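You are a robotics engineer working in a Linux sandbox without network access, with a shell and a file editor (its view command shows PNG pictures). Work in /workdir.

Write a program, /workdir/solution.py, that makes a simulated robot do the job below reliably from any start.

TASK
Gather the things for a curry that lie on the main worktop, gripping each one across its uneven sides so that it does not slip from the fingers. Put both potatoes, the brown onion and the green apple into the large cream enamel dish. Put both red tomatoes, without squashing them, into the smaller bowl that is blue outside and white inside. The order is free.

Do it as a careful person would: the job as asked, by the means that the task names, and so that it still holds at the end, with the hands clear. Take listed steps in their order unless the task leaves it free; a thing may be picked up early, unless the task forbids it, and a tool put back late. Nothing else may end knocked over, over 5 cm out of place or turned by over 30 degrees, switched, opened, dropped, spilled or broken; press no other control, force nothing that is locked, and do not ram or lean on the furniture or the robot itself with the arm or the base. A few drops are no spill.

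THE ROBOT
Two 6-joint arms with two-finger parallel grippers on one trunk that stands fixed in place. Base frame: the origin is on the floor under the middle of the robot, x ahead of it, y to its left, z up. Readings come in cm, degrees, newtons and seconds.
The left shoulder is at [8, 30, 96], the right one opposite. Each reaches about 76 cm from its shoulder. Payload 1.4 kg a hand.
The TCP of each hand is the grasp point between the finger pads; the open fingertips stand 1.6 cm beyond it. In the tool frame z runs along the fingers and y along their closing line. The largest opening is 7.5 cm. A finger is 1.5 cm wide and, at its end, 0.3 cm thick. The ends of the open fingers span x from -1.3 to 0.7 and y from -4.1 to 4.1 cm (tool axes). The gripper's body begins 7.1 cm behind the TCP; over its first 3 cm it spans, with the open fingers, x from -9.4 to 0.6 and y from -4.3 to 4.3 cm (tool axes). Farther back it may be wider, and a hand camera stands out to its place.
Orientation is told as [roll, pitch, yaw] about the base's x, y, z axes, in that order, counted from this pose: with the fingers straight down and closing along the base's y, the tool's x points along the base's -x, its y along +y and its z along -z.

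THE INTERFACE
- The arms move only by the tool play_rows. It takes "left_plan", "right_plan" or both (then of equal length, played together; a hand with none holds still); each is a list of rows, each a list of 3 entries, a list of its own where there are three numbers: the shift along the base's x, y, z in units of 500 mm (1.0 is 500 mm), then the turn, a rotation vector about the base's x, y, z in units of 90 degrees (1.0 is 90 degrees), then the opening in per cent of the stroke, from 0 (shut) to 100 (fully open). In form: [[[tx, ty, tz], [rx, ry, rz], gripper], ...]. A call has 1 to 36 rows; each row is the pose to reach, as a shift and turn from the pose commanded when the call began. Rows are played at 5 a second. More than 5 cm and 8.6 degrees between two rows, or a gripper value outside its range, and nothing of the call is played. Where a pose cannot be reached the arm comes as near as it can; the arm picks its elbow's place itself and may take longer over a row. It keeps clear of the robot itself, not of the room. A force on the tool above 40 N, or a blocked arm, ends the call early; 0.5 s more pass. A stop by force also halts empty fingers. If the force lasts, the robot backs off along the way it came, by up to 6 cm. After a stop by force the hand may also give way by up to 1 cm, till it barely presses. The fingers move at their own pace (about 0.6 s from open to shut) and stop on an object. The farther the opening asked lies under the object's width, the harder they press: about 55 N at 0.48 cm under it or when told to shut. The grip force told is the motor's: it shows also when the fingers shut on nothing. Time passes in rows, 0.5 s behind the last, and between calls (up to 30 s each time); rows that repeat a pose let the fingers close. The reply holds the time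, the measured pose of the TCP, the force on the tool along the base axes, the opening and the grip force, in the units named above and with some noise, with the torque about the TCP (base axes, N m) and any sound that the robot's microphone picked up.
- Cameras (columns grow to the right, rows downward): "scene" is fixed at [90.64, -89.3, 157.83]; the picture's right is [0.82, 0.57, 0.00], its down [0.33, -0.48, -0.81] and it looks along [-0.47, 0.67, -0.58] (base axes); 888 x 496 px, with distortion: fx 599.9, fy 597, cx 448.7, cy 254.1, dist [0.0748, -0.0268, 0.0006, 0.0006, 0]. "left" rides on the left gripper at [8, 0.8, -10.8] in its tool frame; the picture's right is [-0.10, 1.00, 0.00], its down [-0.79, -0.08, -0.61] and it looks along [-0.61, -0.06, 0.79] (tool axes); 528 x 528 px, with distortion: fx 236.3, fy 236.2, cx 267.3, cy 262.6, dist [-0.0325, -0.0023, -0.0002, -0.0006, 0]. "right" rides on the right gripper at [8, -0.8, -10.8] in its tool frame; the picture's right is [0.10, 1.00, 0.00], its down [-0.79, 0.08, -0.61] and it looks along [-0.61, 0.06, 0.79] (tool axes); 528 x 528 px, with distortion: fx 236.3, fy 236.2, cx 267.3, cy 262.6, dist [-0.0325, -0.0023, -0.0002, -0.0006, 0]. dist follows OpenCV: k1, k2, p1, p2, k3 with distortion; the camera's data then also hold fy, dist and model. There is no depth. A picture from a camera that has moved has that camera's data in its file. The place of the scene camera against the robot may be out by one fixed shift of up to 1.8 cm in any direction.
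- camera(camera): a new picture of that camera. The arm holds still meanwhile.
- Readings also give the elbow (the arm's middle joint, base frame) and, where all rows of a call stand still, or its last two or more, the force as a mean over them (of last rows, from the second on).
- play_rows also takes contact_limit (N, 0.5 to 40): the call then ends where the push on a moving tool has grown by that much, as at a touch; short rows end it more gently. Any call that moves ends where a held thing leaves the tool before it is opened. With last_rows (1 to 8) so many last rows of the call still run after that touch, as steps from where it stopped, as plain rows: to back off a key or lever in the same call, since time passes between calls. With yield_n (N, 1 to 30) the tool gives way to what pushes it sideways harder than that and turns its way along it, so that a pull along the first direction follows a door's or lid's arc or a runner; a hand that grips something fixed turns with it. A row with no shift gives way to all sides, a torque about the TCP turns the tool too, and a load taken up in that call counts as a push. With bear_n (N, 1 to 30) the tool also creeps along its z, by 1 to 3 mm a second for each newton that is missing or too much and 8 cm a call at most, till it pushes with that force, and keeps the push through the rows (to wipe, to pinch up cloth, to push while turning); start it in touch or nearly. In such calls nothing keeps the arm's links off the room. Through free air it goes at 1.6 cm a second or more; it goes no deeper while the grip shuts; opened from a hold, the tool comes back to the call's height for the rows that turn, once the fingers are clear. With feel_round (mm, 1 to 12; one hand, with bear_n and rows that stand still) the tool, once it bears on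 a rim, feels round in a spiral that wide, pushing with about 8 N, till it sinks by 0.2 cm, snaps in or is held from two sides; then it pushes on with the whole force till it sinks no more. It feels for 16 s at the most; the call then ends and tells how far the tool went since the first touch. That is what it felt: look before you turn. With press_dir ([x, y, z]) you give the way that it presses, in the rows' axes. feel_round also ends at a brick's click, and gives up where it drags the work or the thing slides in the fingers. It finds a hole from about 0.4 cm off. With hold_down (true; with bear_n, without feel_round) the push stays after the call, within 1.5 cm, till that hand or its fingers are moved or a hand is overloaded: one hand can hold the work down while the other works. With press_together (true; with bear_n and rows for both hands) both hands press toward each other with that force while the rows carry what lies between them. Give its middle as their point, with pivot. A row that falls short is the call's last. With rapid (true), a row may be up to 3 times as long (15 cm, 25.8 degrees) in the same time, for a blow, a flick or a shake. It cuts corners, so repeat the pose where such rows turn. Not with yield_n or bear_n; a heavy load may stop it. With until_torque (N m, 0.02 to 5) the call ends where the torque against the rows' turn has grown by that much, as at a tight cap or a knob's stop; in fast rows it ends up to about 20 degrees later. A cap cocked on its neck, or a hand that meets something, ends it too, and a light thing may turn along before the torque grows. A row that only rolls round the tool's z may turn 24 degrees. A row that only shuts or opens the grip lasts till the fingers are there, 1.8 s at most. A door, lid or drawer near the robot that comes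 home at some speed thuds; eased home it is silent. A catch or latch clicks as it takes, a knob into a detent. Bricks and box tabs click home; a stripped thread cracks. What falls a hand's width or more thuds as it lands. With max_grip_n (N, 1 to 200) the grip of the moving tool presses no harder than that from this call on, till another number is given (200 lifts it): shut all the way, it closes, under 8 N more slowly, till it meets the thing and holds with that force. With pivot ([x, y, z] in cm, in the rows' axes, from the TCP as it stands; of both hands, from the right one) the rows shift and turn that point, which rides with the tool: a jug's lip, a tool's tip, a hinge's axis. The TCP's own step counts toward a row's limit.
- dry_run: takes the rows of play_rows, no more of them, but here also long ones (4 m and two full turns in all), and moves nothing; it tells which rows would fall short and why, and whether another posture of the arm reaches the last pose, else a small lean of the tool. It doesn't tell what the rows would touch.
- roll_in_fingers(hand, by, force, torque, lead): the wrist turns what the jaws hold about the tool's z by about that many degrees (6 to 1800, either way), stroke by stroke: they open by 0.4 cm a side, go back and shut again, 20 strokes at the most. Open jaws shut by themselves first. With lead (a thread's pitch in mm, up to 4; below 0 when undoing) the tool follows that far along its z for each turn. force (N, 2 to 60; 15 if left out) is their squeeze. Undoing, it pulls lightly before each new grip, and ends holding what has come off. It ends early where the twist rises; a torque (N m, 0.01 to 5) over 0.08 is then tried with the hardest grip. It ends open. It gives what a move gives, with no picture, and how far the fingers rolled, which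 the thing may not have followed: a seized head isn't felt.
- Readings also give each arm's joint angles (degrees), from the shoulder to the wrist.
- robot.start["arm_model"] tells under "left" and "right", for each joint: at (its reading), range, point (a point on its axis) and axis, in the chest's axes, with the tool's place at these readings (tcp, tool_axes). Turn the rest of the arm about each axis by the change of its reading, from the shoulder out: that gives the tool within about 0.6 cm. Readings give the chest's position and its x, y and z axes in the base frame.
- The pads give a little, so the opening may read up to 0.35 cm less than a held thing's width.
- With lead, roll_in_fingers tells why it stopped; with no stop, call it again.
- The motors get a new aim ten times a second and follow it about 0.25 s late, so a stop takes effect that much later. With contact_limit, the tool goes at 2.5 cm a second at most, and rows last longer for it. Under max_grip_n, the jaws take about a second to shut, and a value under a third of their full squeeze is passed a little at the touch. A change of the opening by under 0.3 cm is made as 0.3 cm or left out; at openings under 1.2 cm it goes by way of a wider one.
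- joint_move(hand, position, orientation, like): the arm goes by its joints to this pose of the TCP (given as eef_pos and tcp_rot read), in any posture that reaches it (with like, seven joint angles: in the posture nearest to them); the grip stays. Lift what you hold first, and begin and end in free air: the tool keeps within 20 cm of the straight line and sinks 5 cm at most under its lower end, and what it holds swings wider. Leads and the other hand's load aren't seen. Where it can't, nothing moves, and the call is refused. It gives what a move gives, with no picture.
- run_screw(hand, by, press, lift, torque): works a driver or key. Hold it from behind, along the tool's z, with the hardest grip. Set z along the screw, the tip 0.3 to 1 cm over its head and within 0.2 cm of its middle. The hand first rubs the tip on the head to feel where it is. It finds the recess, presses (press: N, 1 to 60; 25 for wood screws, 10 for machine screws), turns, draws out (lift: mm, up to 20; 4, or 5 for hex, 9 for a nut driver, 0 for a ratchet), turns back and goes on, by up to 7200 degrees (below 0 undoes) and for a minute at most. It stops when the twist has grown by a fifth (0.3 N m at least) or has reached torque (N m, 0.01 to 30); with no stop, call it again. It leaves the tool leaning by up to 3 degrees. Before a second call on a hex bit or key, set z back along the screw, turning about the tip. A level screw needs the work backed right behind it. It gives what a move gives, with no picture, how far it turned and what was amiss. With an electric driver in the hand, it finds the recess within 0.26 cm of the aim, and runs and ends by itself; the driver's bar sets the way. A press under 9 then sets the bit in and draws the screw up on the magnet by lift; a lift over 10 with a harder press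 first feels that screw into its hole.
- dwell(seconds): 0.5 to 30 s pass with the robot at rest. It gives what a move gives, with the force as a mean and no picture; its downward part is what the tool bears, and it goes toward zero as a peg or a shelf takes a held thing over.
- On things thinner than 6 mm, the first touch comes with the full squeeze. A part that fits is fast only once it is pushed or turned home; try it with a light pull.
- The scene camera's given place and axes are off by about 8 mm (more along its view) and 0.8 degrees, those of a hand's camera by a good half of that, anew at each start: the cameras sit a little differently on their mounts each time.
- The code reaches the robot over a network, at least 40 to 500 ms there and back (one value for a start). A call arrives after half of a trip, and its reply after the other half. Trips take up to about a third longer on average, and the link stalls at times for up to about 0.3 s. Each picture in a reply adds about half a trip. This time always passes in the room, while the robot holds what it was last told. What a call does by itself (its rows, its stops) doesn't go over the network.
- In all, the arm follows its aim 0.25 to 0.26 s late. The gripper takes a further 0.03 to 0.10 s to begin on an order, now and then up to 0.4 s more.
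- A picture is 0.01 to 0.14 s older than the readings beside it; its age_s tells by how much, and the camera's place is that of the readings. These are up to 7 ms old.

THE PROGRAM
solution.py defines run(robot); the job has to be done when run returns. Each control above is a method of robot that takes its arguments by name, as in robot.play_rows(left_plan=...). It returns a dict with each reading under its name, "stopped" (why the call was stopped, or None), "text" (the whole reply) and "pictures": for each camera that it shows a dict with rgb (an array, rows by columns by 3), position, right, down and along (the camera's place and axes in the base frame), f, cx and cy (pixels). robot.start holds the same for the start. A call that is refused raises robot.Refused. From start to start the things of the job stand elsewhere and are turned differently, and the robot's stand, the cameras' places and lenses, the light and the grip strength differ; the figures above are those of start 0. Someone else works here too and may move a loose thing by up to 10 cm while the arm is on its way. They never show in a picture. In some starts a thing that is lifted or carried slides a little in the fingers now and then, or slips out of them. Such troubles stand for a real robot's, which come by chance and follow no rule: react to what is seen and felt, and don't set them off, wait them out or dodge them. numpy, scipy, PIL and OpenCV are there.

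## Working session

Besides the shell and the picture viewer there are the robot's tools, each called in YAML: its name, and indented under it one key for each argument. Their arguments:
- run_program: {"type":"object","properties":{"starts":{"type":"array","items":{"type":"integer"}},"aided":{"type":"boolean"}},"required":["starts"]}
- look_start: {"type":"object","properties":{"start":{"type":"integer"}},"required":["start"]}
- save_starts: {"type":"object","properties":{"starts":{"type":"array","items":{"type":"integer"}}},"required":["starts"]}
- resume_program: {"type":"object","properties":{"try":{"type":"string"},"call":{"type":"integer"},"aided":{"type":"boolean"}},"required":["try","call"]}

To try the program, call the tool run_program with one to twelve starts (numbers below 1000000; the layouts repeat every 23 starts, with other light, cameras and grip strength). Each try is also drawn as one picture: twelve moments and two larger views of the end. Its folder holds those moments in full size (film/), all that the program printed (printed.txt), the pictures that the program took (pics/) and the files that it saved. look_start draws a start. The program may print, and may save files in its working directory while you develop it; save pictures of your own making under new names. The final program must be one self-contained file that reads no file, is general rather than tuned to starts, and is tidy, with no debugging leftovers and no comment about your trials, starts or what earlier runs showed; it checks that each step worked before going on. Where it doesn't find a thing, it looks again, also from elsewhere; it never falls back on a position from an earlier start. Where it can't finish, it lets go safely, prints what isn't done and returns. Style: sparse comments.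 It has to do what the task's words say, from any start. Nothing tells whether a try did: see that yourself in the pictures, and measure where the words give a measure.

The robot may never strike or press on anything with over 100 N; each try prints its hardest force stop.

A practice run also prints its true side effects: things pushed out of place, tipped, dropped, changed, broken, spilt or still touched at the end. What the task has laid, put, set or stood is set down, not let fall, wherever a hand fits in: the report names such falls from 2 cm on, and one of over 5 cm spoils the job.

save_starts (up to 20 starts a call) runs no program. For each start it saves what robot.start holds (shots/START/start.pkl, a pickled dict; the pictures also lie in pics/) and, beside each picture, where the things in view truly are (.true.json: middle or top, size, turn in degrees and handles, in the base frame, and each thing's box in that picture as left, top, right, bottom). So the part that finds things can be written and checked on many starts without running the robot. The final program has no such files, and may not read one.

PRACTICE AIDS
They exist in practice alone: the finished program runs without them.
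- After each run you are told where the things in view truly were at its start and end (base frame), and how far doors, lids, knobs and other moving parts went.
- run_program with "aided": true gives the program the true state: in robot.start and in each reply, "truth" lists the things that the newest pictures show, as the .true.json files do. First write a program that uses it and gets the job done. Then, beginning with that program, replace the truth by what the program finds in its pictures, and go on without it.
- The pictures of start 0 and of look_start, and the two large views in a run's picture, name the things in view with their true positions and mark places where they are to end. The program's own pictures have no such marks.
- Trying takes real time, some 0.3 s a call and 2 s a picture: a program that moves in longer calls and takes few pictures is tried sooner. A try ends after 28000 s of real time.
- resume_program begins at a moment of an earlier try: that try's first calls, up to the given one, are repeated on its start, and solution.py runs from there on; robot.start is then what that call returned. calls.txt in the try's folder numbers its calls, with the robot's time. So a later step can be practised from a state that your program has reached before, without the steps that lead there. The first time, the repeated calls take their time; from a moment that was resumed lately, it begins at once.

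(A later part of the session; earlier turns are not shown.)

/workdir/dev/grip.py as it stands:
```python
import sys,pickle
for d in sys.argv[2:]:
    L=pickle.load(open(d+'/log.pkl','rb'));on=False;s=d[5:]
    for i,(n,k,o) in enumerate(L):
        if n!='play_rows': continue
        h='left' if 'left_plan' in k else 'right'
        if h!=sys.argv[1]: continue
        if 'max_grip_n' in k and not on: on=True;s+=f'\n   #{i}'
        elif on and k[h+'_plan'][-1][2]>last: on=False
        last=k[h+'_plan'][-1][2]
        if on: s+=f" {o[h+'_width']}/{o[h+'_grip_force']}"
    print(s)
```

run_program:
  starts: [23,24,26]
  aided: true

```text
start 23: the program ran to its end; ended at 463 s after 279 calls; force stops 0; side effects: none; picture: runs/010_start23/film.png
truly, at the start (base frame, cm): potato middle [49.9, -34.2, 91.8], turned -64.0 degrees; enamel dish middle [66.4, -26.0, 93.8], turned 90.0 degrees; onion middle [49.0, -16.6, 92.8], turned -9.0 degrees; potato middle [50.2, -55.0, 91.8], turned -7.0 degrees; apple middle [48.1, -7.8, 92.8], turned 90.0 degrees; tomato middle [48.7, 3.7, 92.4]; porridge bowl middle [64.5, 7.0, 92.9], turned 90.0 degrees; tomato middle [65.0, 19.7, 92.4]; worktop top drawer middle [74.7, 24.2, 78.8], slid to 0.0 (shut 0.0, open 54.0); sponge middle [78.0, 48.0, 91.6]; worktop third drawer middle [74.7, 24.2, 64.8], slid to 0.0 (shut 0.0, open 54.0); orange half middle [78.5, 7.5, 93.0], turned 90.0 degrees
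truly, at the end (base frame, cm): potato middle [69.6, -29.0, 92.9], turned 24.0 degrees; enamel dish middle [66.4, -26.0, 93.8], turned 90.0 degrees; onion middle [63.1, -22.1, 93.5], turned -109.0 degrees; potato middle [70.3, -22.6, 93.0], turned -34.0 degrees; apple middle [63.0, -28.9, 93.9], turned 102.0 degrees; tomato middle [67.4, 6.3, 93.5]; porridge bowl middle [64.6, 7.1, 92.9], turned 92.0 degrees; tomato middle [61.6, 7.8, 94.2]
truly, parts that move: worktop top drawer slides from 0 (shut) to 540 (open) mm: 0 at the start, 0 to 0 on the way, 0 at the end; worktop third drawer slides from 0 (shut) to 540 (open) mm: 0 at the start, 0 to 0 on the way, 0 at the end; sandwich press switch turns from -7 (shut) to 7 (open) degrees: -7 at the start, -7 to -7 on the way, -7 at the end; sandwich press plate turns from 0 (shut) to 100 (open) degrees: 0.1 at the start, 0 to 0.1 on the way, -0 at the end; kitchen scale tare button slides from 0 (shut) to 2 (open) mm: -0 at the start, -0 to -0 on the way, -0 at the end; plate cupboard right door turns from 0 (shut) to 100 (open) degrees: 0 at the start, 0 to 0 on the way, 0 at the end; plate cupboard left door turns from 0 (shut) to 100 (open) degrees: 0 at the start, 0 to 0 on the way, 0 at the end; filter tap turns from 0 (shut) to 60 (open) degrees: -0 at the start, -0 to -0 on the way, -0 at the end
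Setback: the onion has left the fingers.
Setback: the tomato has left the fingers.

start 24: the program ran to its end; ended at 791 s after 406 calls; force stops 0; side effects: tomato on the floor; enamel dish was pushed out of place; tomato was dropped, not set down; tomato was let fall 86 cm into its place; picture: runs/010_start24/film.png
truly, at the start (base frame, cm): potato middle [49.2, -37.2, 91.8], turned 84.0 degrees; enamel dish middle [66.4, -21.0, 93.8], turned 90.0 degrees; onion middle [50.1, -18.8, 92.8], turned -13.0 degrees; potato middle [49.2, -54.4, 91.8], turned 119.0 degrees; apple middle [49.9, 4.5, 92.8], turned 179.0 degrees; tomato middle [49.2, 17.3, 92.4]; porridge bowl middle [62.9, 11.4, 92.9], turned -88.0 degrees; tomato middle [66.1, 32.6, 92.4]; worktop top drawer middle [74.7, 29.2, 78.8], slid to 0.0 (shut 0.0, open 54.0); worktop third drawer middle [74.7, 29.2, 64.8], slid to 0.0 (shut 0.0, open 54.0); orange half middle [78.5, 12.5, 93.0], turned 90.0 degrees; plate cupboard right door middle [49.8, -55.5, 49.2], turned to 0.0 degrees (shut 0.0, open 100.0); plastic board middle [78.5, 8.2, 90.6], turned 90.0 degrees; sponge middle [78.0, 53.0, 91.6]
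truly, at the end (base frame, cm): potato middle [62.6, -15.8, 93.2], turned -154.0 degrees; enamel dish middle [66.1, -12.4, 93.8], turned 77.0 degrees; onion middle [68.9, -15.8, 93.8], turned 4.0 degrees; potato middle [70.7, -10.6, 92.8], turned 153.0 degrees; apple middle [63.9, -8.8, 94.1], turned -173.0 degrees; tomato middle [25.7, 27.8, 2.4]; porridge bowl middle [63.0, 11.4, 92.9], turned -88.0 degrees; tomato middle [65.0, 10.4, 93.3]
truly, parts that move: worktop top drawer slides from 0 (shut) to 540 (open) mm: 0 at the start, 0 to 0 on the way, 0 at the end; worktop third drawer slides from 0 (shut) to 540 (open) mm: 0 at the start, 0 to 0 on the way, 0 at the end; plate cupboard right door turns from 0 (shut) to 100 (open) degrees: 0 at the start, 0 to 0 on the way, 0 at the end; sandwich press switch turns from -7 (shut) to 7 (open) degrees: -7 at the start, -7 to -7 on the way, -7 at the end; kitchen scale tare button slides from 0 (shut) to 2 (open) mm: -0 at the start, -0 to -0 on the way, -0 at the end; sandwich press plate turns from 0 (shut) to 100 (open) degrees: 0.1 at the start, 0 to 0.1 on the way, -0 at the end; filter tap turns from 0 (shut) to 60 (open) degrees: -0 at the start, -0 to -0 on the way, -0 at the end; plate cupboard left door turns from 0 (shut) to 100 (open) degrees: 0 at the start, 0 to 0 on the way, 0 at the end
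Setback: the potato has left the fingers.
Setback: the right arm stopped short (out of reach).
Setback: the potato is nowhere to be seen.
Setback: the potato has left the fingers.
Setback: the apple has left the fingers.
Setback: the tomato has left the fingers.
Not done: the tomato is not in the bowl.

start 26: the program ran to its end; ended at 394 s after 216 calls; force stops 0; side effects: potato was dropped, not set down; tomato was dropped, not set down; potato was let fall 8 cm into its place; tomato was let fall 7 cm into its place; picture: runs/010_start26/film.png
truly, at the start (base frame, cm): potato middle [50.3, -27.5, 91.8], turned -77.0 degrees; enamel dish middle [66.4, -16.0, 93.8], turned 90.0 degrees; onion middle [48.8, -11.5, 92.8], turned -14.0 degrees; potato middle [64.5, -46.1, 91.8], turned -14.0 degrees; apple middle [49.4, 1.6, 92.8], turned 169.0 degrees; tomato middle [51.8, 21.4, 92.4]; porridge bowl middle [64.5, 17.0, 92.9], turned 90.0 degrees; tomato middle [58.6, 31.7, 92.4]; worktop top drawer middle [74.7, 34.2, 78.8], slid to 0.0 (shut 0.0, open 54.0); orange half middle [78.5, 17.5, 93.0], turned 90.0 degrees; plastic board middle [78.5, 13.2, 90.6], turned 90.0 degrees; worktop third drawer middle [74.7, 34.2, 64.8], slid to 0.0 (shut 0.0, open 54.0); orange half middle [78.5, 9.0, 93.0], turned 90.0 degrees
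truly, at the end (base frame, cm): potato middle [69.3, -13.0, 92.7], turned -55.0 degrees; enamel dish middle [66.4, -16.0, 93.8], turned 90.0 degrees; onion middle [63.4, -11.7, 94.0], turned -34.0 degrees; potato middle [68.1, -20.1, 92.9], turned 23.0 degrees; apple middle [62.1, -18.3, 93.8], turned 147.0 degrees; tomato middle [67.2, 17.7, 93.4]; porridge bowl middle [64.5, 17.0, 92.9], turned 90.0 degrees; tomato middle [61.2, 17.0, 94.7]
truly, parts that move: worktop top drawer slides from 0 (shut) to 540 (open) mm: 0 at the start, 0 to 0 on the way, 0 at the end; worktop third drawer slides from 0 (shut) to 540 (open) mm: 0 at the start, 0 to 0 on the way, 0 at the end; kitchen scale tare button slides from 0 (shut) to 2 (open) mm: -0 at the start, -0 to -0 on the way, -0 at the end; sandwich press switch turns from -7 (shut) to 7 (open) degrees: -7 at the start, -7 to -7 on the way, -7 at the end; sandwich press plate turns from 0 (shut) to 100 (open) degrees: 0.1 at the start, 0 to 0.1 on the way, -0 at the end; plate cupboard left door turns from 0 (shut) to 100 (open) degrees: 0 at the start, 0 to 0 on the way, 0 at the end; filter tap turns from 0 (shut) to 60 (open) degrees: -0 at the start, -0 to -0 on the way, -0 at the end; juicer cone turns from 0 (shut) to 360 (open) degrees: -0 at the start, -0 to -0 on the way, -0 at the end
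Setback: the potato has left the fingers.
Setback: the tomato has left the fingers.
```

```bash
cd /workdir && grep -E "SETBACK|FAULT" runs/010_start24/trace.txt; n=$(grep -n FAULT runs/010_start24/trace.txt | head -1 | cut -d: -f1); sed -n "$((n-3)),$((n+62))p" runs/010_start24/trace.txt | sed -E 's/ (to|ap|on|bo)\[[^]]*\]//g' | cut -c1-150; python3 dev/grip.py left runs/010_start2[36] | cut -c1-150
```

```text
39 FAULT ('carry', 1, 0.3)
42 SETBACK the potato has left the fingers
44 SETBACK the right arm stopped short (out of reach)
85 SETBACK the potato is nowhere to be seen
96 FAULT ('lift', 3, 0.9)
99 SETBACK the potato has left the fingers
182 FAULT ('carry', 6, 0.35)
185 SETBACK the apple has left the fingers
243 FAULT ('carry', 8, 0.4)
246 SETBACK the tomato has left the fingers
38   t64 r n11 at [ 48.55 -37.61 102.6 ] w 5.83 19.1 F [-1.8, -0.4, -3.1] 
39 look right di[ 65.9 -21.3  97.4] LOAD [-0.3   0.    0.24]
PLAN right dish c1.1 tilt44 slope16 q456 [ 36.  -3. -26.] span49.3 h9.5 p[ 66.52 -17.05  93.55] load at [ 0.95  4.16 93.57]
39 FAULT ('carry', 1, 0.3)
42   t74 r n27 at [ 52.56 -34.87 101.96] w 0.0 7.2 F [-1.5, -0.6, -0.1] injected
42 SETBACK the potato has left the fingers
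43   t76 r n3 at [ 52.56 -34.88 101.96] w 7.48 0.1 F [0.0, -0.1, -0.8] 
44   t83 r n36 at [ 50.61 -38.64 109.79] w 7.48 0.1 F [2.2, -1.2, 1.7] out of reach
44 SETBACK the right arm stopped short (out of reach)
PLAN right potato c1.7 tilt4 slope4 q456 [  73.    1. -102.] span47.1 h9.5 p[ 53.13 -33.93  92.67] c[-0.74  0.   -0.8 ]
PLAN right potato c1.7 tilt4 slope4 q456 [  73.    1. -102.] span47.1 h9.5 p[ 53.13 -33.93  92.67] c[-0.74  0.   -0.8 ]
45   t87 r n8 at [ 51.7  -33.38 101.86] w 7.48 0.1 F [6.1, -1.9, 3.2] 
46   t88 r n3 at [ 52.92 -33.89 102.01] w 7.48 0.0 F [-5.9, 0.2, -2.3] 
47 look scene po[ 48.6 -54.8  92. ]115 
48 look right po[ 48.7 -54.7  92. ]117 di[ 66.  -21.3  97.5] 
49   t92 r n6 at [ 50.04 -39.3  109.31] w 7.48 0.0 F [-1.2, 1.7, -3.4] 
50 look right po[ 48.7 -54.7  92. ]118 di[ 65.9 -21.3  97.5] 
51 look scene po[ 48.7 -54.7  92. ]117 
52   t102 r n36 at [ 49.19 -31.38 107.65] w 7.48 0.0 F [-2.1, -0.4, -1.6] 
53   t104 r n9 at [ 50.17 -30.09 108.17] w 7.48 0.0 F [1.6, -0.3, -0.2] 
54 look right di[ 65.9 -21.3  97.5] 
55 look scene po[ 48.7 -54.7  92. ]116 di[ 65.9 -21.3  97.5] 
56   t111 r n23 at [ 37.14 -30.03 112.09] w 7.48 0.1 F [2.8, 1.1, 2.5] 
57 look scene po[ 48.6 -54.8  92. ]115 di[ 66.  -21.3  97.5] 
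58   t115 l n12 at [ 31.65  47.94 111.94] w 7.51 0.0 F [0.8, 1.3, 1.4] 
59 look left 
60   t118 l n10 at [ 37.05  30.02 112.  ] w 7.51 0.0 F [2.5, 1.9, 1.6] 
61 look left di[ 65.9 -21.2  97.5] 
62   t122 l n9 at [ 32.64  14.4  112.32] w 7.51 0.1 F [0.6, 0.6, -0.1] 
63 look left po[ 48.7 -54.8  92. ]115 di[ 65.9 -21.2  97.5] 
64   t124 l n9 at [ 36.93  30.09 111.84] w 7.51 0.1 F [-0.2, 0.6, 0.0] 
65   t127 r n10 at [ 31.18 -47.69 112.24] w 7.48 0.0 F [0.7, 0.3, 1.6] 
66 look right po[ 48.6 -54.8  92. ]116 di[ 65.9 -21.3  97.5] 
67   t131 r n10 at [ 37.15 -30.16 111.89] w 7.48 0.1 F [-2.4, -0.7, -1.8] 
68 look right po[ 48.7 -54.8  92. ]118 di[ 65.9 -21.2  97.5] 
69   t134 r n9 at [ 32.9  -14.52 111.99] w 7.48 0.0 F [3.8, 1.6, 3.2] 
70 look right di[ 65.9 -21.3  97.5] 
71   t141 r n28 at [ 59.53 -26.44 109.87] w 7.48 0.0 F [-5.2, 1.2, -4.1] 
72 look right di[ 65.9 -21.3  97.5] 
73 RELOC bowl [60.49  4.76 95.5 ] cov0.79
73 look scene po[ 48.5 -54.7  92. ]116 di[ 65.8 -21.3  97.5] 
74   t150 r n36 at [ 57.24 -19.64 109.79] w 7.48 0.0 F [11.7, 4.9, 7.0] 
75   t152 r n9 at [ 57.72 -18.26 110.88] w 7.48 0.0 F [6.7, 1.6, 3.6] 
76 RELOC bowl [62.3  10.83 95.5 ] cov0.77
76 look right di[ 65.8 -21.2  97.5] 
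77 look scene po[ 48.5 -54.7  92. ]116 di[ 65.8 -21.2  97.5] 
78   t160 r n25 at [ 36.91 -30.21 111.92] w 7.48 0.0 F [3.1, 0.6, 2.4] 
79   t164 l n21 at [ 57.37  17.33 108.84] w 7.51 0.1 F [-3.0, 1.7, 0.1] 
80 look left 
81 look scene po[ 48.4 -54.8  92. ]115 di[ 65.9 -21.4  97.5] 
82   t174 l n36 at [ 55.17  10.48 106.91] w 7.51 0.1 F [3.5, -0.9, 2.3] 
83   t176 l n9 at [ 55.44   8.69 107.6 ] w 7.51 0.1 F [-4.1, 3.0, -2.7] 
84 look left di[ 65.9 -21.5  97.5] 
85 look scene po[ 48.4 -54.9  92. ]115 di[ 65.9 -21.5  97.5] 
85 SETBACK the potato is nowhere to be seen
PLAN right potato c1.8 tilt21 slope-0 q456 [ 61. -12. -34.] span47.7 h9.5 p[ 48.27 -54.56  92.28] c[-0.23 -0.    0.42]
PLAN right potato c1.8 tilt21 slope-0 q456 [ 61. -12. -34.] span47.7 h9.5 p[ 48.27 -54.56  92.28] c[-0.23 -0.    0.42]
86   t184 l n28 at [ 37.08  29.98 111.97] w 7.51 0.0 F [3.0, -1.4, 2.6] 
87   t189 r n17 at [ 48.41 -54.34 102.13] w 7.48 0.0 F [-4.7, 3.3, -2.6] 
88 look scene po[ 48.4 -55.   92. ]115 di[ 65.9 -21.5  97.5] 
89 look right po[ 48.3 -55.   92. ]120 
PLAN right potato c1.5 tilt27 slope0 q456 [ 50. -14. -29.] span45.3 h9.5 p[ 48.11 -54.64  92.29] c[-0.2  -0.    0.46]
90   t192 r n7 at [ 48.2  -54.69  97.34] w 7.48 0.1 F [-1.8, 1.8, -0.1] 
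91 look right po[ 48.2 -55.1  92. ]120 
92   t194 r n5 at [ 47.89 -54.92  94.72] w 7.48 0.0 F [-2.7, 2.0, -0.6] 
93 look right po[ 48.3 -55.1  92. ]118 
010_start23
   #195 5.85/6.0 5.85/6.2 5.85/6.5
   #215 5.78/5.1 5.78/4.1 5.78/4.4 5.78/4.4 5.78/4.2 5.78/4.2 5.78/4.1 5.78/3.9 5.78/4.0 5.78/3.8 5.78/4.2 5.78/4.2
   #254 5.93/2.8 5.93/3.7 5.93/3.2 5.93/3.3 5.93/3.0 5.93/2.7 5.93/2.8 5.93/3.1 5.93/3.0 5.93/3.3 5.93/3.0 5.93/3.3 5.57/15.7
010_start26
   #168 5.84/5.6 5.84/5.6 5.84/4.8 5.84/5.4
   #193 5.84/5.4 5.84/5.6 5.84/5.6 5.84/5.6 5.84/5.8 5.84/5.3 5.84/5.5 5.84/5.2 5.84/5.3 5.84/5.9 5.84/5.3
```

View /workdir/runs/010_start24/film.png

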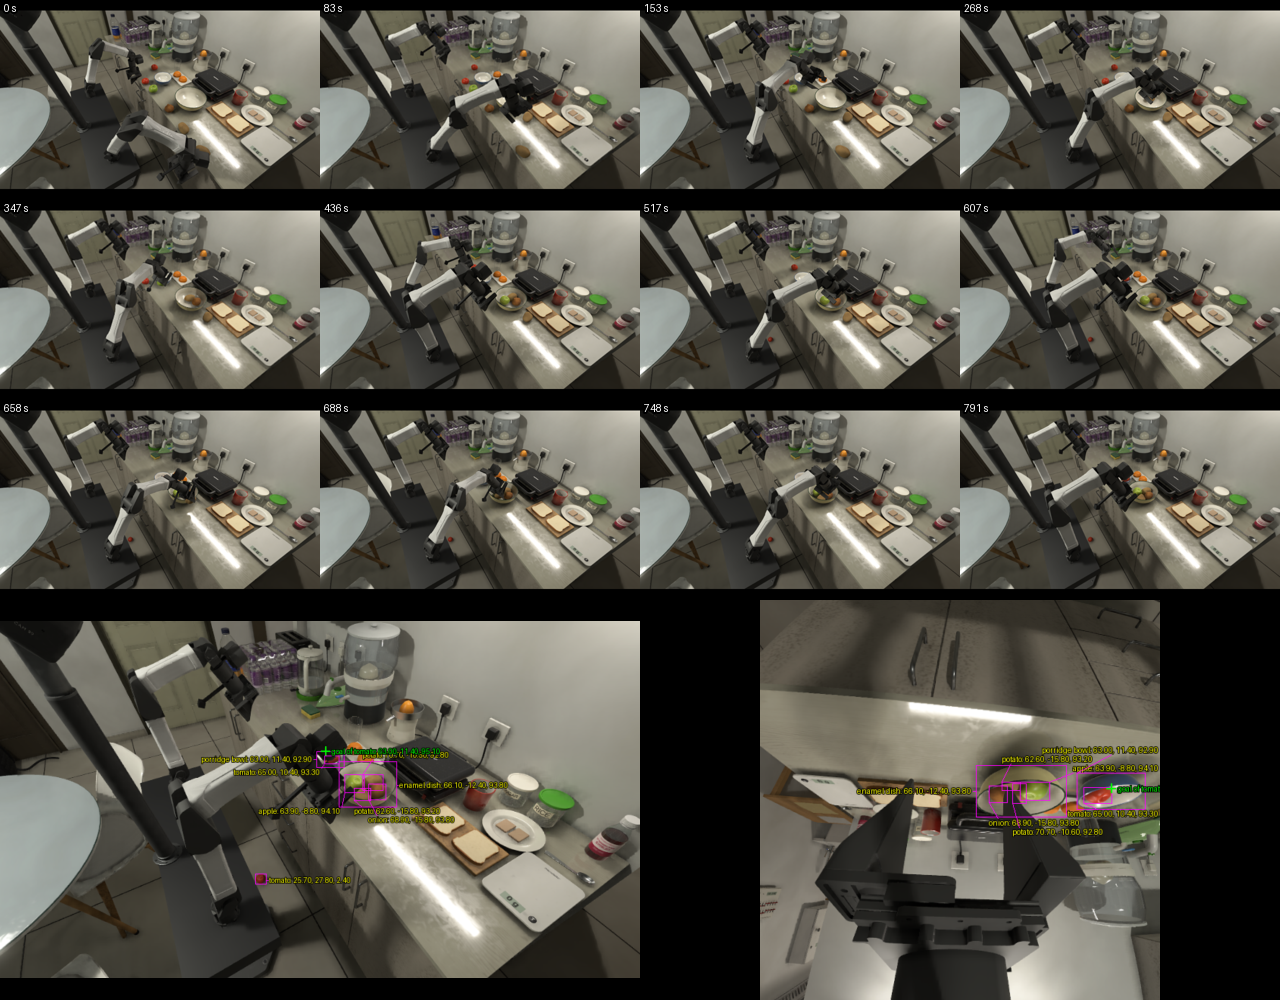

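```bash
cd /workdir && ls && ls runs | tail -20 && wc -l parts/* && cat dev/build.sh
```

```text
dev
parts
pics
runs
shots
solution.py
start0
007_start8
008_start12
008_start13
008_start14
008_start15
008_start16
008_start17
008_start18
008_start19
009_start14
009_start19
009_start20
009_start21
009_start22
009_start32
009_start35
009_start39
010_start23
010_start24
010_start26
   88 parts/p1.py
  140 parts/p2.py
  167 parts/p3.py
  241 parts/p4.py
  294 parts/p5.py
  199 parts/p6.py
  224 parts/p7.py
 1353 total
cd /workdir; cat parts/p*.py > solution.py; [ "$1" = final ] || cat dev/wrap.py >> solution.py; python3 -c "import ast;ast.parse(open('solution.py').read())"; wc -l solution.py
```

```bash
cd /workdir && cat parts/p1.py parts/p2.py parts/p3.py
```

```text
"""Put the potatoes, onion and apple into the enamel dish and the tomatoes into the blue bowl.

Lengths are in cm and angles in degrees, in the base frame unless said otherwise.
"""
import contextlib
import functools
import itertools

import cv2
import numpy as np
from scipy.ndimage import gaussian_filter1d, map_coordinates
from scipy.optimize import least_squares
from scipy.spatial.transform import Rotation

WORKTOP = 90.0
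SIDE = {"left": 1.0, "right": -1.0}
DOWN = np.diag([-1.0, 1.0, -1.0])
UP = np.array([0.0, 0.0, 1.0])

UPPER_ARM, FOREARM, WRIST_LINK, ELBOW_ZERO = 26.4, 25.22, 7.39, 13.76
WRIST_IN_TOOL = np.array([-4.37, 0.0, -16.65])


# ---------------------------------------------------------------- geometry

def rot(vector):
    return Rotation.from_rotvec(vector, degrees=True).as_matrix()


def about(axis, angle):
    return rot(np.multiply.outer(angle, np.eye(3)[axis]))


def turn_between(a, b):
    return Rotation.from_matrix(b @ a.T).as_rotvec(degrees=True)


def length(v):
    return np.linalg.norm(v, axis=-1)


def unit(v):
    return v / (length(v)[..., None] + 1e-12)


def arm_base(hand):
    return np.array([6.0, 30.0 * SIDE[hand], 96.0])


def bearing(hand, point):
    x, y, _ = point - arm_base(hand)
    return np.degrees(np.arctan2(y, x))


def tool_axes(heading, tilt, roll):
    """Fingers leaning by tilt from straight down toward heading, then rolled about themselves."""
    return about(2, heading) @ about(1, -np.asarray(tilt)) @ about(2, roll) @ DOWN


def joints_for(hand, p, axes):
    """Joint angles for one pose or many, and the distance from shoulder to wrist they need."""
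    w = p + axes @ WRIST_IN_TOOL - arm_base(hand)
    swing = np.degrees(np.arctan2(w[..., 1], w[..., 0]))
    local = about(2, -swing) @ axes
    lean = np.arctan2(local[..., 0, 2], -local[..., 2, 2])
    out = length(w[..., :2]) - 2 - WRIST_LINK * np.sin(lean)
    up = w[..., 2] + WRIST_LINK * np.cos(lean)
    span = np.hypot(out, up)
    bend = np.arccos(np.clip((span**2 - UPPER_ARM**2 - FOREARM**2) / (2 * UPPER_ARM * FOREARM), -1, 1))
    shoulder = np.arctan2(out, up) - np.arctan2(FOREARM * np.sin(bend), UPPER_ARM + FOREARM * np.cos(bend))
    elbow = bend + np.radians(ELBOW_ZERO)
    q = [np.radians(swing), shoulder, elbow, np.pi - lean - shoulder - elbow,
         np.arcsin(np.clip(local[..., 1, 2], -1, 1)), np.arctan2(-local[..., 1, 0], local[..., 1, 1])]
    return np.degrees(np.stack(q, -1)), span


def pose_for(hand, q):
    upper, fore, lean = np.radians([q[1], q[1] + q[2] - ELBOW_ZERO, 180 - q[1] - q[2] - q[3]])
    out = 2 + UPPER_ARM * np.sin(upper) + FOREARM * np.sin(fore) + WRIST_LINK * np.sin(lean)
    up = UPPER_ARM * np.cos(upper) + FOREARM * np.cos(fore) - WRIST_LINK * np.cos(lean)
    swing = about(2, q[0])
    axes = swing @ about(1, -np.degrees(lean)) @ about(0, q[4]) @ about(2, q[5]) @ DOWN
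    return arm_base(hand) + swing @ [out, 0, up] - axes @ WRIST_IN_TOOL, axes


def read_pose(reply, hand):
    axes = Rotation.from_euler("xyz", reply[hand + "_tcp_rot"], degrees=True).as_matrix() @ DOWN
    return np.array(reply[hand + "_eef_pos"], float), axes


# ---------------------------------------------------------------- pictures

# Outline of a finger as its camera sees it, in tool axes, with y counted from the pad.
FINGER_OUTLINE = np.array([[-4.38, 0.18, -2.78], [-0.56, -0.03, 1.41], [0.7, 0.03, 1.59], [0.65, 0.23, 1.74],
                           [0.64, 0.75, -1.14], [0.65, 2.39, -5.05], [0.64, 2.57, -6.13]])


def sample(image, uv):
    return map_coordinates(image, [uv[..., 1], uv[..., 0]], order=1, mode="nearest")


def steepest_fall(image, uv, normals, reach):
    """Along each normal, the place where the image falls most, and by how much."""
    line = uv[:, None] + np.arange(-reach, reach + 0.01, 0.2)[:, None] * normals[:, None]
    step = 1.2 * normals[:, None]
    fall = gaussian_filter1d(sample(image, line - step) - sample(image, line + step), 2, axis=1, mode="nearest")
    return line[np.arange(len(uv)), fall.argmax(1)], fall.max(1)


class View:
    """A picture together with the pose of its camera."""

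    def __init__(self, picture):
        self.rgb = np.asarray(picture["rgb"], np.float32)
        self.size = np.array(self.rgb.shape[1::-1])
        self.focal = np.array([picture["f"], picture.get("fy", picture["f"])])
        self.middle = np.array([picture["cx"], picture["cy"]])
        self.dist = np.array(picture.get("dist", np.zeros(5)), float)
        self.origin = np.array(picture["position"], float)
        self.axes = Rotation.from_matrix(np.stack([picture[k] for k in ("right", "down", "along")], 1)).as_matrix()
        self.free = np.ones(self.rgb.shape[:2], np.float32)

    def project(self, points):
        c = (points - self.origin) @ self.axes
        xy = c[..., :2] / np.maximum(c[..., 2:], 0.45 * length(c[..., :2])[..., None] + 1e-6)
        x, y = xy[..., 0], xy[..., 1]
        r2 = x * x + y * y
        k1, k2, p1, p2, k3 = self.dist
        radial = 1 + r2 * (k1 + r2 * (k2 + r2 * k3))
        bent = [x * radial + 2 * p1 * x * y + p2 * (r2 + 2 * x * x),
                y * radial + 2 * p2 * x * y + p1 * (r2 + 2 * y * y)]
        return np.stack(bent, -1) * self.focal + self.middle

    def rays(self, uv):
        flat = ((uv - self.middle) / self.focal).reshape(-1, 1, 2)
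        xy = cv2.undistortPoints(flat, np.eye(3), self.dist).reshape(-1, 2)
        return unit(np.c_[xy, np.ones(len(xy))]) @ self.axes.T

    def tangents(self, uv, normals):
        """Rays through outline points, and the outward normals of the planes that touch there."""
        rays = self.rays(uv)
        return rays, unit(np.cross(rays, self.rays(uv + normals[:, ::-1] * [1, -1])))

    def shows(self, uv):
        return ((uv > 3) & (uv < self.size - 4)).all(-1) & (sample(self.free, uv) > 0.5)

    def hide(self, points):
        hull = cv2.convexHull(self.project(points).round().astype(np.int32))
        cv2.fillConvexPoly(self.free, hull, 0)
        cv2.polylines(self.free, [hull], True, 0, 5)

    def chroma(self):
        logs = np.log(cv2.GaussianBlur(self.rgb, (0, 0), 1.0) + 4)
        return logs[..., 0] - logs[..., 1], logs[..., 1] - logs[..., 2]

    def worktop_colours(self):
        uv = self.project(np.array([[x, y, WORKTOP] for x in range(50, 70) for y in range(-55, 50)], float))
        colours = np.stack([sample(c, uv[self.shows(uv)]) for c in self.chroma()], 1)
        return colours[length(colours - [0.03, 0.11]) < 0.25]

    def balance(self, worktop_colour):
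        """Make the worktop grey, so that colours mean the same in any light."""
        self.rgb = self.rgb * np.exp([-worktop_colour[0], 0, worktop_colour[1]]).astype(np.float32)
        self.red, self.yellow = self.chroma()
        self.hue = np.degrees(np.arctan2(self.yellow, self.red))

    def mask(self, kind):
        red, hue = self.red, self.hue
        if kind == "tomato":
            found = (red > 0.4) & (hue > -10) & (hue < 35)
        elif kind == "apple":
            found = (self.yellow > 0.3) & (hue > 96) & (hue < 120)
        elif kind == "onion":
            found = (red > 0.28) & (red < 0.55) & (hue > 35) & (hue < 60)
        else:
            found = (red > 0.1) & (red < 0.28) & (hue > 40) & (hue < 74)
        return cv2.morphologyEx(found.astype(np.uint8), cv2.MORPH_OPEN, np.ones((5, 5), np.uint8))

    def outlines(self, kind):
        """For each patch of the kind's colour, the sharp parts of its outline and their normals."""
        r, g, b = cv2.split(cv2.GaussianBlur(self.rgb, (0, 0), 0.8))
        strength = 2 * g - b - r if kind == "apple" else r - g
        for contour in cv2.findContours(self.mask(kind), cv2.RETR_EXTERNAL, cv2.CHAIN_APPROX_NONE)[0]:
            if len(contour) < 30:
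                continue
            uv = contour[:, 0].astype(float)
            for reach in (3.0, 1.6):
                along = unit(gaussian_filter1d(uv, 2 + len(uv) / 150, axis=0, order=1, mode="wrap"))
                normals = along[:, ::-1] * [-1, 1]
                uv, fall = steepest_fall(strength, gaussian_filter1d(uv, 1, axis=0, mode="wrap"), normals, reach)
            good = (fall > 0.4 * sample(strength, uv - 3 * normals)) & self.shows(uv)
            if good.sum() >= 20:
                yield uv[good], normals[good]


def calibrate_mount(views, p, axes, opening):
    """Pose of a hand's camera in tool axes, from the outline of the open fingers; p, axes go with the last view."""
    view = views[-1]
    origin, facing = axes.T @ (view.origin - p), axes.T @ view.axes
    dark = -np.mean([np.log(v.rgb.max(2) + 12) for v in views], 0)
    counts = (10, 3, 1, 5, 10, 3)
    at = np.concatenate([i + (np.arange(n) + 0.5) / n for i, n in enumerate(counts)])

    def fingers(ahead):
        def finger(s):
            return np.stack([np.interp(s, np.arange(7), c) for c in (FINGER_OUTLINE + [0, opening / 2, 0]).T], 1)
        return np.r_[finger(at + ahead), finger(at - ahead) * [1, -1, 1]]

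    points, next_points = fingers(0), fingers(0.01)

    def outline(error):
        view.origin, view.axes = origin + error[:3], rot(error[3:]) @ facing
        uv = view.project(points)
        return uv, unit(view.project(next_points) - uv)[:, ::-1] * [1, -1]

    _, normals = outline(np.zeros(6))
    shifts = np.array(list(itertools.product(np.arange(-2, 2.1, 0.2), repeat=3)))
    uv = view.project(points - shifts[:, None])
    soft = cv2.GaussianBlur(dark, (0, 0), 2)
    contrast = np.minimum(sample(soft, uv - 3 * normals) - sample(soft, uv + 3 * normals), 0.6).mean(1)
    error = np.r_[shifts[contrast.argmax()], 0, 0, 0]
    for reach in (6, 4, 2):
        uv, normals = outline(error)
        edge, fall = steepest_fall(-np.exp(-dark), uv, normals, reach)
        error = least_squares(lambda e: np.r_[((outline(e)[0] - edge) * normals).sum(1) * (fall > 8), e[3:]],
                              error, loss="soft_l1", f_scale=0.5).x
    outline(error)
    return view.origin, view.axes


# ---------------------------------------------------------------- finding things

# Half length, width and height, and the height of the middle over what it lies on.
PRODUCE = {"potato": ((3.99, 2.85, 2.12), 1.95), "onion": ((3.27, 3.27, 2.6), 2.4),
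           "apple": ((3.46, 3.46, 3.17), 3.1), "tomato": ((3.08, 3.08, 2.58), 2.4)}
# Wall from the middle of the bottom to the rim, as (radius, height).
VESSELS = {"dish": np.array([[0, 0.4], [5.6, 0.4], [8.0, 1.9], [9.75, 4.35], [10.84, 7.5]]),
           "bowl": np.array([[0, 0.4], [3.1, 0.4], [5.15, 1.55], [6.4, 3.45], [7.2, 5.5]])}
HALF_WALL = 0.18


def extent(kind, normals):
    """How far a piece of produce reaches from its middle along normals given in its own axes."""
    return length(normals * PRODUCE[kind][0])


class Sighting:
    """Offset of a thing from the camera, then its yaw (produce) or the lean of its rim (vessels)."""

    def __init__(self, kind, values, spread, coverage, sure):
        self.kind, self.values, self.spread, self.coverage, self.sure = kind, values, spread, coverage, sure


def coverage_of(normals, offset):
    """Share of the directions round the line of sight in which the outline was seen."""
    across = unit(np.cross(offset, normals[0]))
    angles = np.arctan2(normals @ across, normals @ np.cross(across, unit(offset)))
    return len(np.unique(np.floor(angles / np.pi * 9) % 18)) / 18


def consensus(normals, extents, tolerance, plausible):
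    """Offset that the most tangent planes agree on, and which row of extents it used."""
    rng = np.random.default_rng(0)
    picks = rng.integers(len(normals), size=(500, 3))
    rows = rng.integers(len(extents), size=500)
    offsets = np.linalg.solve(normals[picks] + 1e-9 * np.eye(3), -extents[rows[:, None], picks][..., None])[..., 0]
    misses = (offsets @ normals.T + extents[rows]) / tolerance
    scores = np.maximum(1 - misses**2, 0).sum(1) * plausible(offsets)
    best = scores.argmax()
    return (offsets[best], rows[best]) if scores[best] >= 8 else (None, None)


def refine(misses, values, slack, tolerance):
    """Robust fit near values; gives the values, the inliers and their mean information."""
    fit = least_squares(lambda v: np.r_[misses(v) / tolerance, 0.5 * (v - values) / slack],
                        values, loss="cauchy", f_scale=0.7, x_scale=slack, max_nfev=25)
    inliers = np.abs(misses(fit.x)) < 1.3 * tolerance
    slopes = np.stack([(misses(fit.x + step) - misses(fit.x))[inliers] for step in np.eye(len(values)) * 1e-3], 1) * 1e3
    return fit.x, inliers, slopes.T @ slopes / max(1, inliers.sum())


def fit_produce(view, kind, rays, normals, plausible):
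    """Fit one piece to an outline; gives the sighting and the outline points it accounts for."""
    yaws = np.arange(0.0, 180, 12) if kind == "potato" else np.zeros(1)
    sight = unit(rays.mean(0))
    offset, row = consensus(normals, extent(kind, normals @ about(2, yaws)), 0.25,
                            lambda c: plausible(c) & (unit(c) @ sight > 0.8))
    if offset is None:
        return None, None
    near = length(np.cross(rays, offset)) < extent(kind, normals @ about(2, yaws[row])) + 0.8
    pixel = length(offset) / view.focal[0]
    slack = np.array([20, 20, 20, 25.0])

    def misses(v):
        return normals[near] @ v[:3] + extent(kind, normals[near] @ about(2, v[3]))

    values, inliers, information = refine(misses, np.r_[offset, yaws[row]], slack, 0.16 + 0.4 * pixel)
    if inliers.sum() < 12:
        return None, None
    offset = values[:3]
    coverage = min(coverage_of(normals[near][inliers], offset), inliers.sum() * pixel / 14)
    if coverage < 0.3 or not plausible(offset):
        return None, None
    spread = np.linalg.inv(information * 7 * coverage / (0.1**2 + (0.4 * pixel)**2) + np.diag(slack**-2))
    spread[:3, :3] += np.outer(offset, offset) * (0.015**2 + (0.1 * pixel)**2) + 0.07**2 * np.eye(3)
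    used = length(np.cross(rays, offset)) < PRODUCE[kind][0][1]
    used[np.flatnonzero(near)[inliers]] = True
    return Sighting(kind, values, spread, coverage, coverage >= 0.5), used


def find_produce(view, kind, plausible):
    found = []
    for uv, normals in view.outlines(kind):
        rays, planes = view.tangents(uv, normals)
        here = []
        while len(rays) >= 20 and len(here) < 2:
            sighting, used = fit_produce(view, kind, rays, planes, plausible)
            if sighting is None:
                break
            here.append(sighting)
            rays, planes = rays[~used], planes[~used]
        for sighting in here:
            rays = rays[length(np.cross(rays, sighting.values[:3])) > PRODUCE[kind][0][0] + 0.8]
        for sighting in here:
            sighting.sure &= len(rays) < 0.3 * len(uv)
        found += here
    return found


def ring(radius, count):
    angles = np.linspace(0, 2 * np.pi, count, endpoint=False)
    return radius * np.c_[np.cos(angles), np.sin(angles), np.zeros(count)]


def skin(kind):
    ball = np.concatenate([ring(np.cos(a), 12) + np.sin(a) * UP for a in np.radians(np.arange(-80, 81, 20))])
    return ball * PRODUCE[kind][0]


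def search_rim(view, kind):
    """Middle of the best ring of rim colour round a white inside, anywhere on the worktop."""
    radius, height = VESSELS[kind][-1]
    middles = np.array([[x, y, WORKTOP + height] for x in np.arange(44, 86, 0.6) for y in np.arange(-60, 55, 0.6)])
    middles = middles[view.shows(view.project(middles))]
    if not len(middles):
        return None
    r, _, b = cv2.split(np.log(cv2.GaussianBlur(view.rgb, (0, 0), 0.6) + 8))
    kernel = np.ones((5, 5), np.uint8)
    on, inside = (view.project(middles[:, None] + ring(size, 28)) for size in (radius, radius - 1.5))
    white = np.where(np.hypot(view.red, view.yellow) < 0.18, r, 0)
    if kind == "dish":
        line = sample(cv2.dilate(cv2.morphologyEx(r, cv2.MORPH_BLACKHAT, np.ones((9, 9), np.uint8)), kernel), on)
    else:
        line = 2.5 * (sample(cv2.dilate(b - r, kernel), on) - sample(b - r, inside) - 0.03)
    evidence = np.minimum(line, sample(white, inside) - sample(cv2.erode(r, kernel), on))
    scores = (np.clip(evidence / 0.3, 0, 1) * view.shows(on)).mean(1)
    return middles[scores.argmax()] if scores.max() > 0.5 else None


def fit_rim(view, kind, middle, doubt):
    """Fit the edge between a vessel's white inside and its dark rim, near the given middle."""
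    radius = VESSELS[kind][-1, 0]
    values, slack = np.r_[middle - view.origin, 0, 0], np.array([5, 5, 5, 0.05, 0.05])
    pixel = length(values[:3]) / view.focal[0]
    tolerance = 0.08 + 0.5 * pixel
    produce = ((view.red > 0.12) | (view.yellow > 0.5)).astype(np.float32)
    for stage, reach in enumerate((doubt, 0.5, 0.25)):
        circle = ring(radius - HALF_WALL, 90)
        circle[:, 2] = -circle[:, :2] @ values[3:]
        uv = view.project(view.origin + values[:3] + circle)
        normals = unit(np.roll(uv, -1, 0) - np.roll(uv, 1, 0))[:, ::-1] * [-1, 1]
        edge, fall = steepest_fall(view.rgb[..., 0], uv, normals, 1.5 + reach / pixel)
        open_to_view = view.shows(uv) & (sample(produce, uv - 3 * normals) < 0.5)
        good = open_to_view & view.shows(edge) & (fall > 15) & (sample(produce, edge + 1.5 * normals) < 0.5)
        if good.sum() < 22:
            return None
        planes = view.tangents(edge[good], normals[good])[1]

        def misses(v):
            return planes @ v[:3] + radius * length(np.cross(planes, unit(np.r_[v[3:], 1]))) - HALF_WALL

        if stage == 0:
            offset, _ = consensus(planes, misses(np.zeros(5))[None], 2 * tolerance,
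                                  lambda c: length(c - values[:3]) < 1.5 * doubt + 0.03 * length(values[:3]))
            if offset is None:
                return None
            values[:3] = offset
        values, inliers, information = refine(misses, values, slack, tolerance)
    coverage = inliers.sum() / 90
    if coverage < 0.25 or inliers.sum() < 0.55 * open_to_view.sum():
        return None
    spread = np.linalg.inv(information * 12 * coverage / (0.06**2 + (0.5 * pixel)**2) + np.diag(slack**-2))
    spread[:3, :3] += np.outer(values[:3], values[:3]) * (0.005**2 + (0.4 * pixel / radius)**2) + 0.07**2 * np.eye(3)
    spread[3:, 3:] += 0.005**2 * np.eye(2)
    return Sighting(kind, values, spread, coverage, coverage >= 0.55)
```

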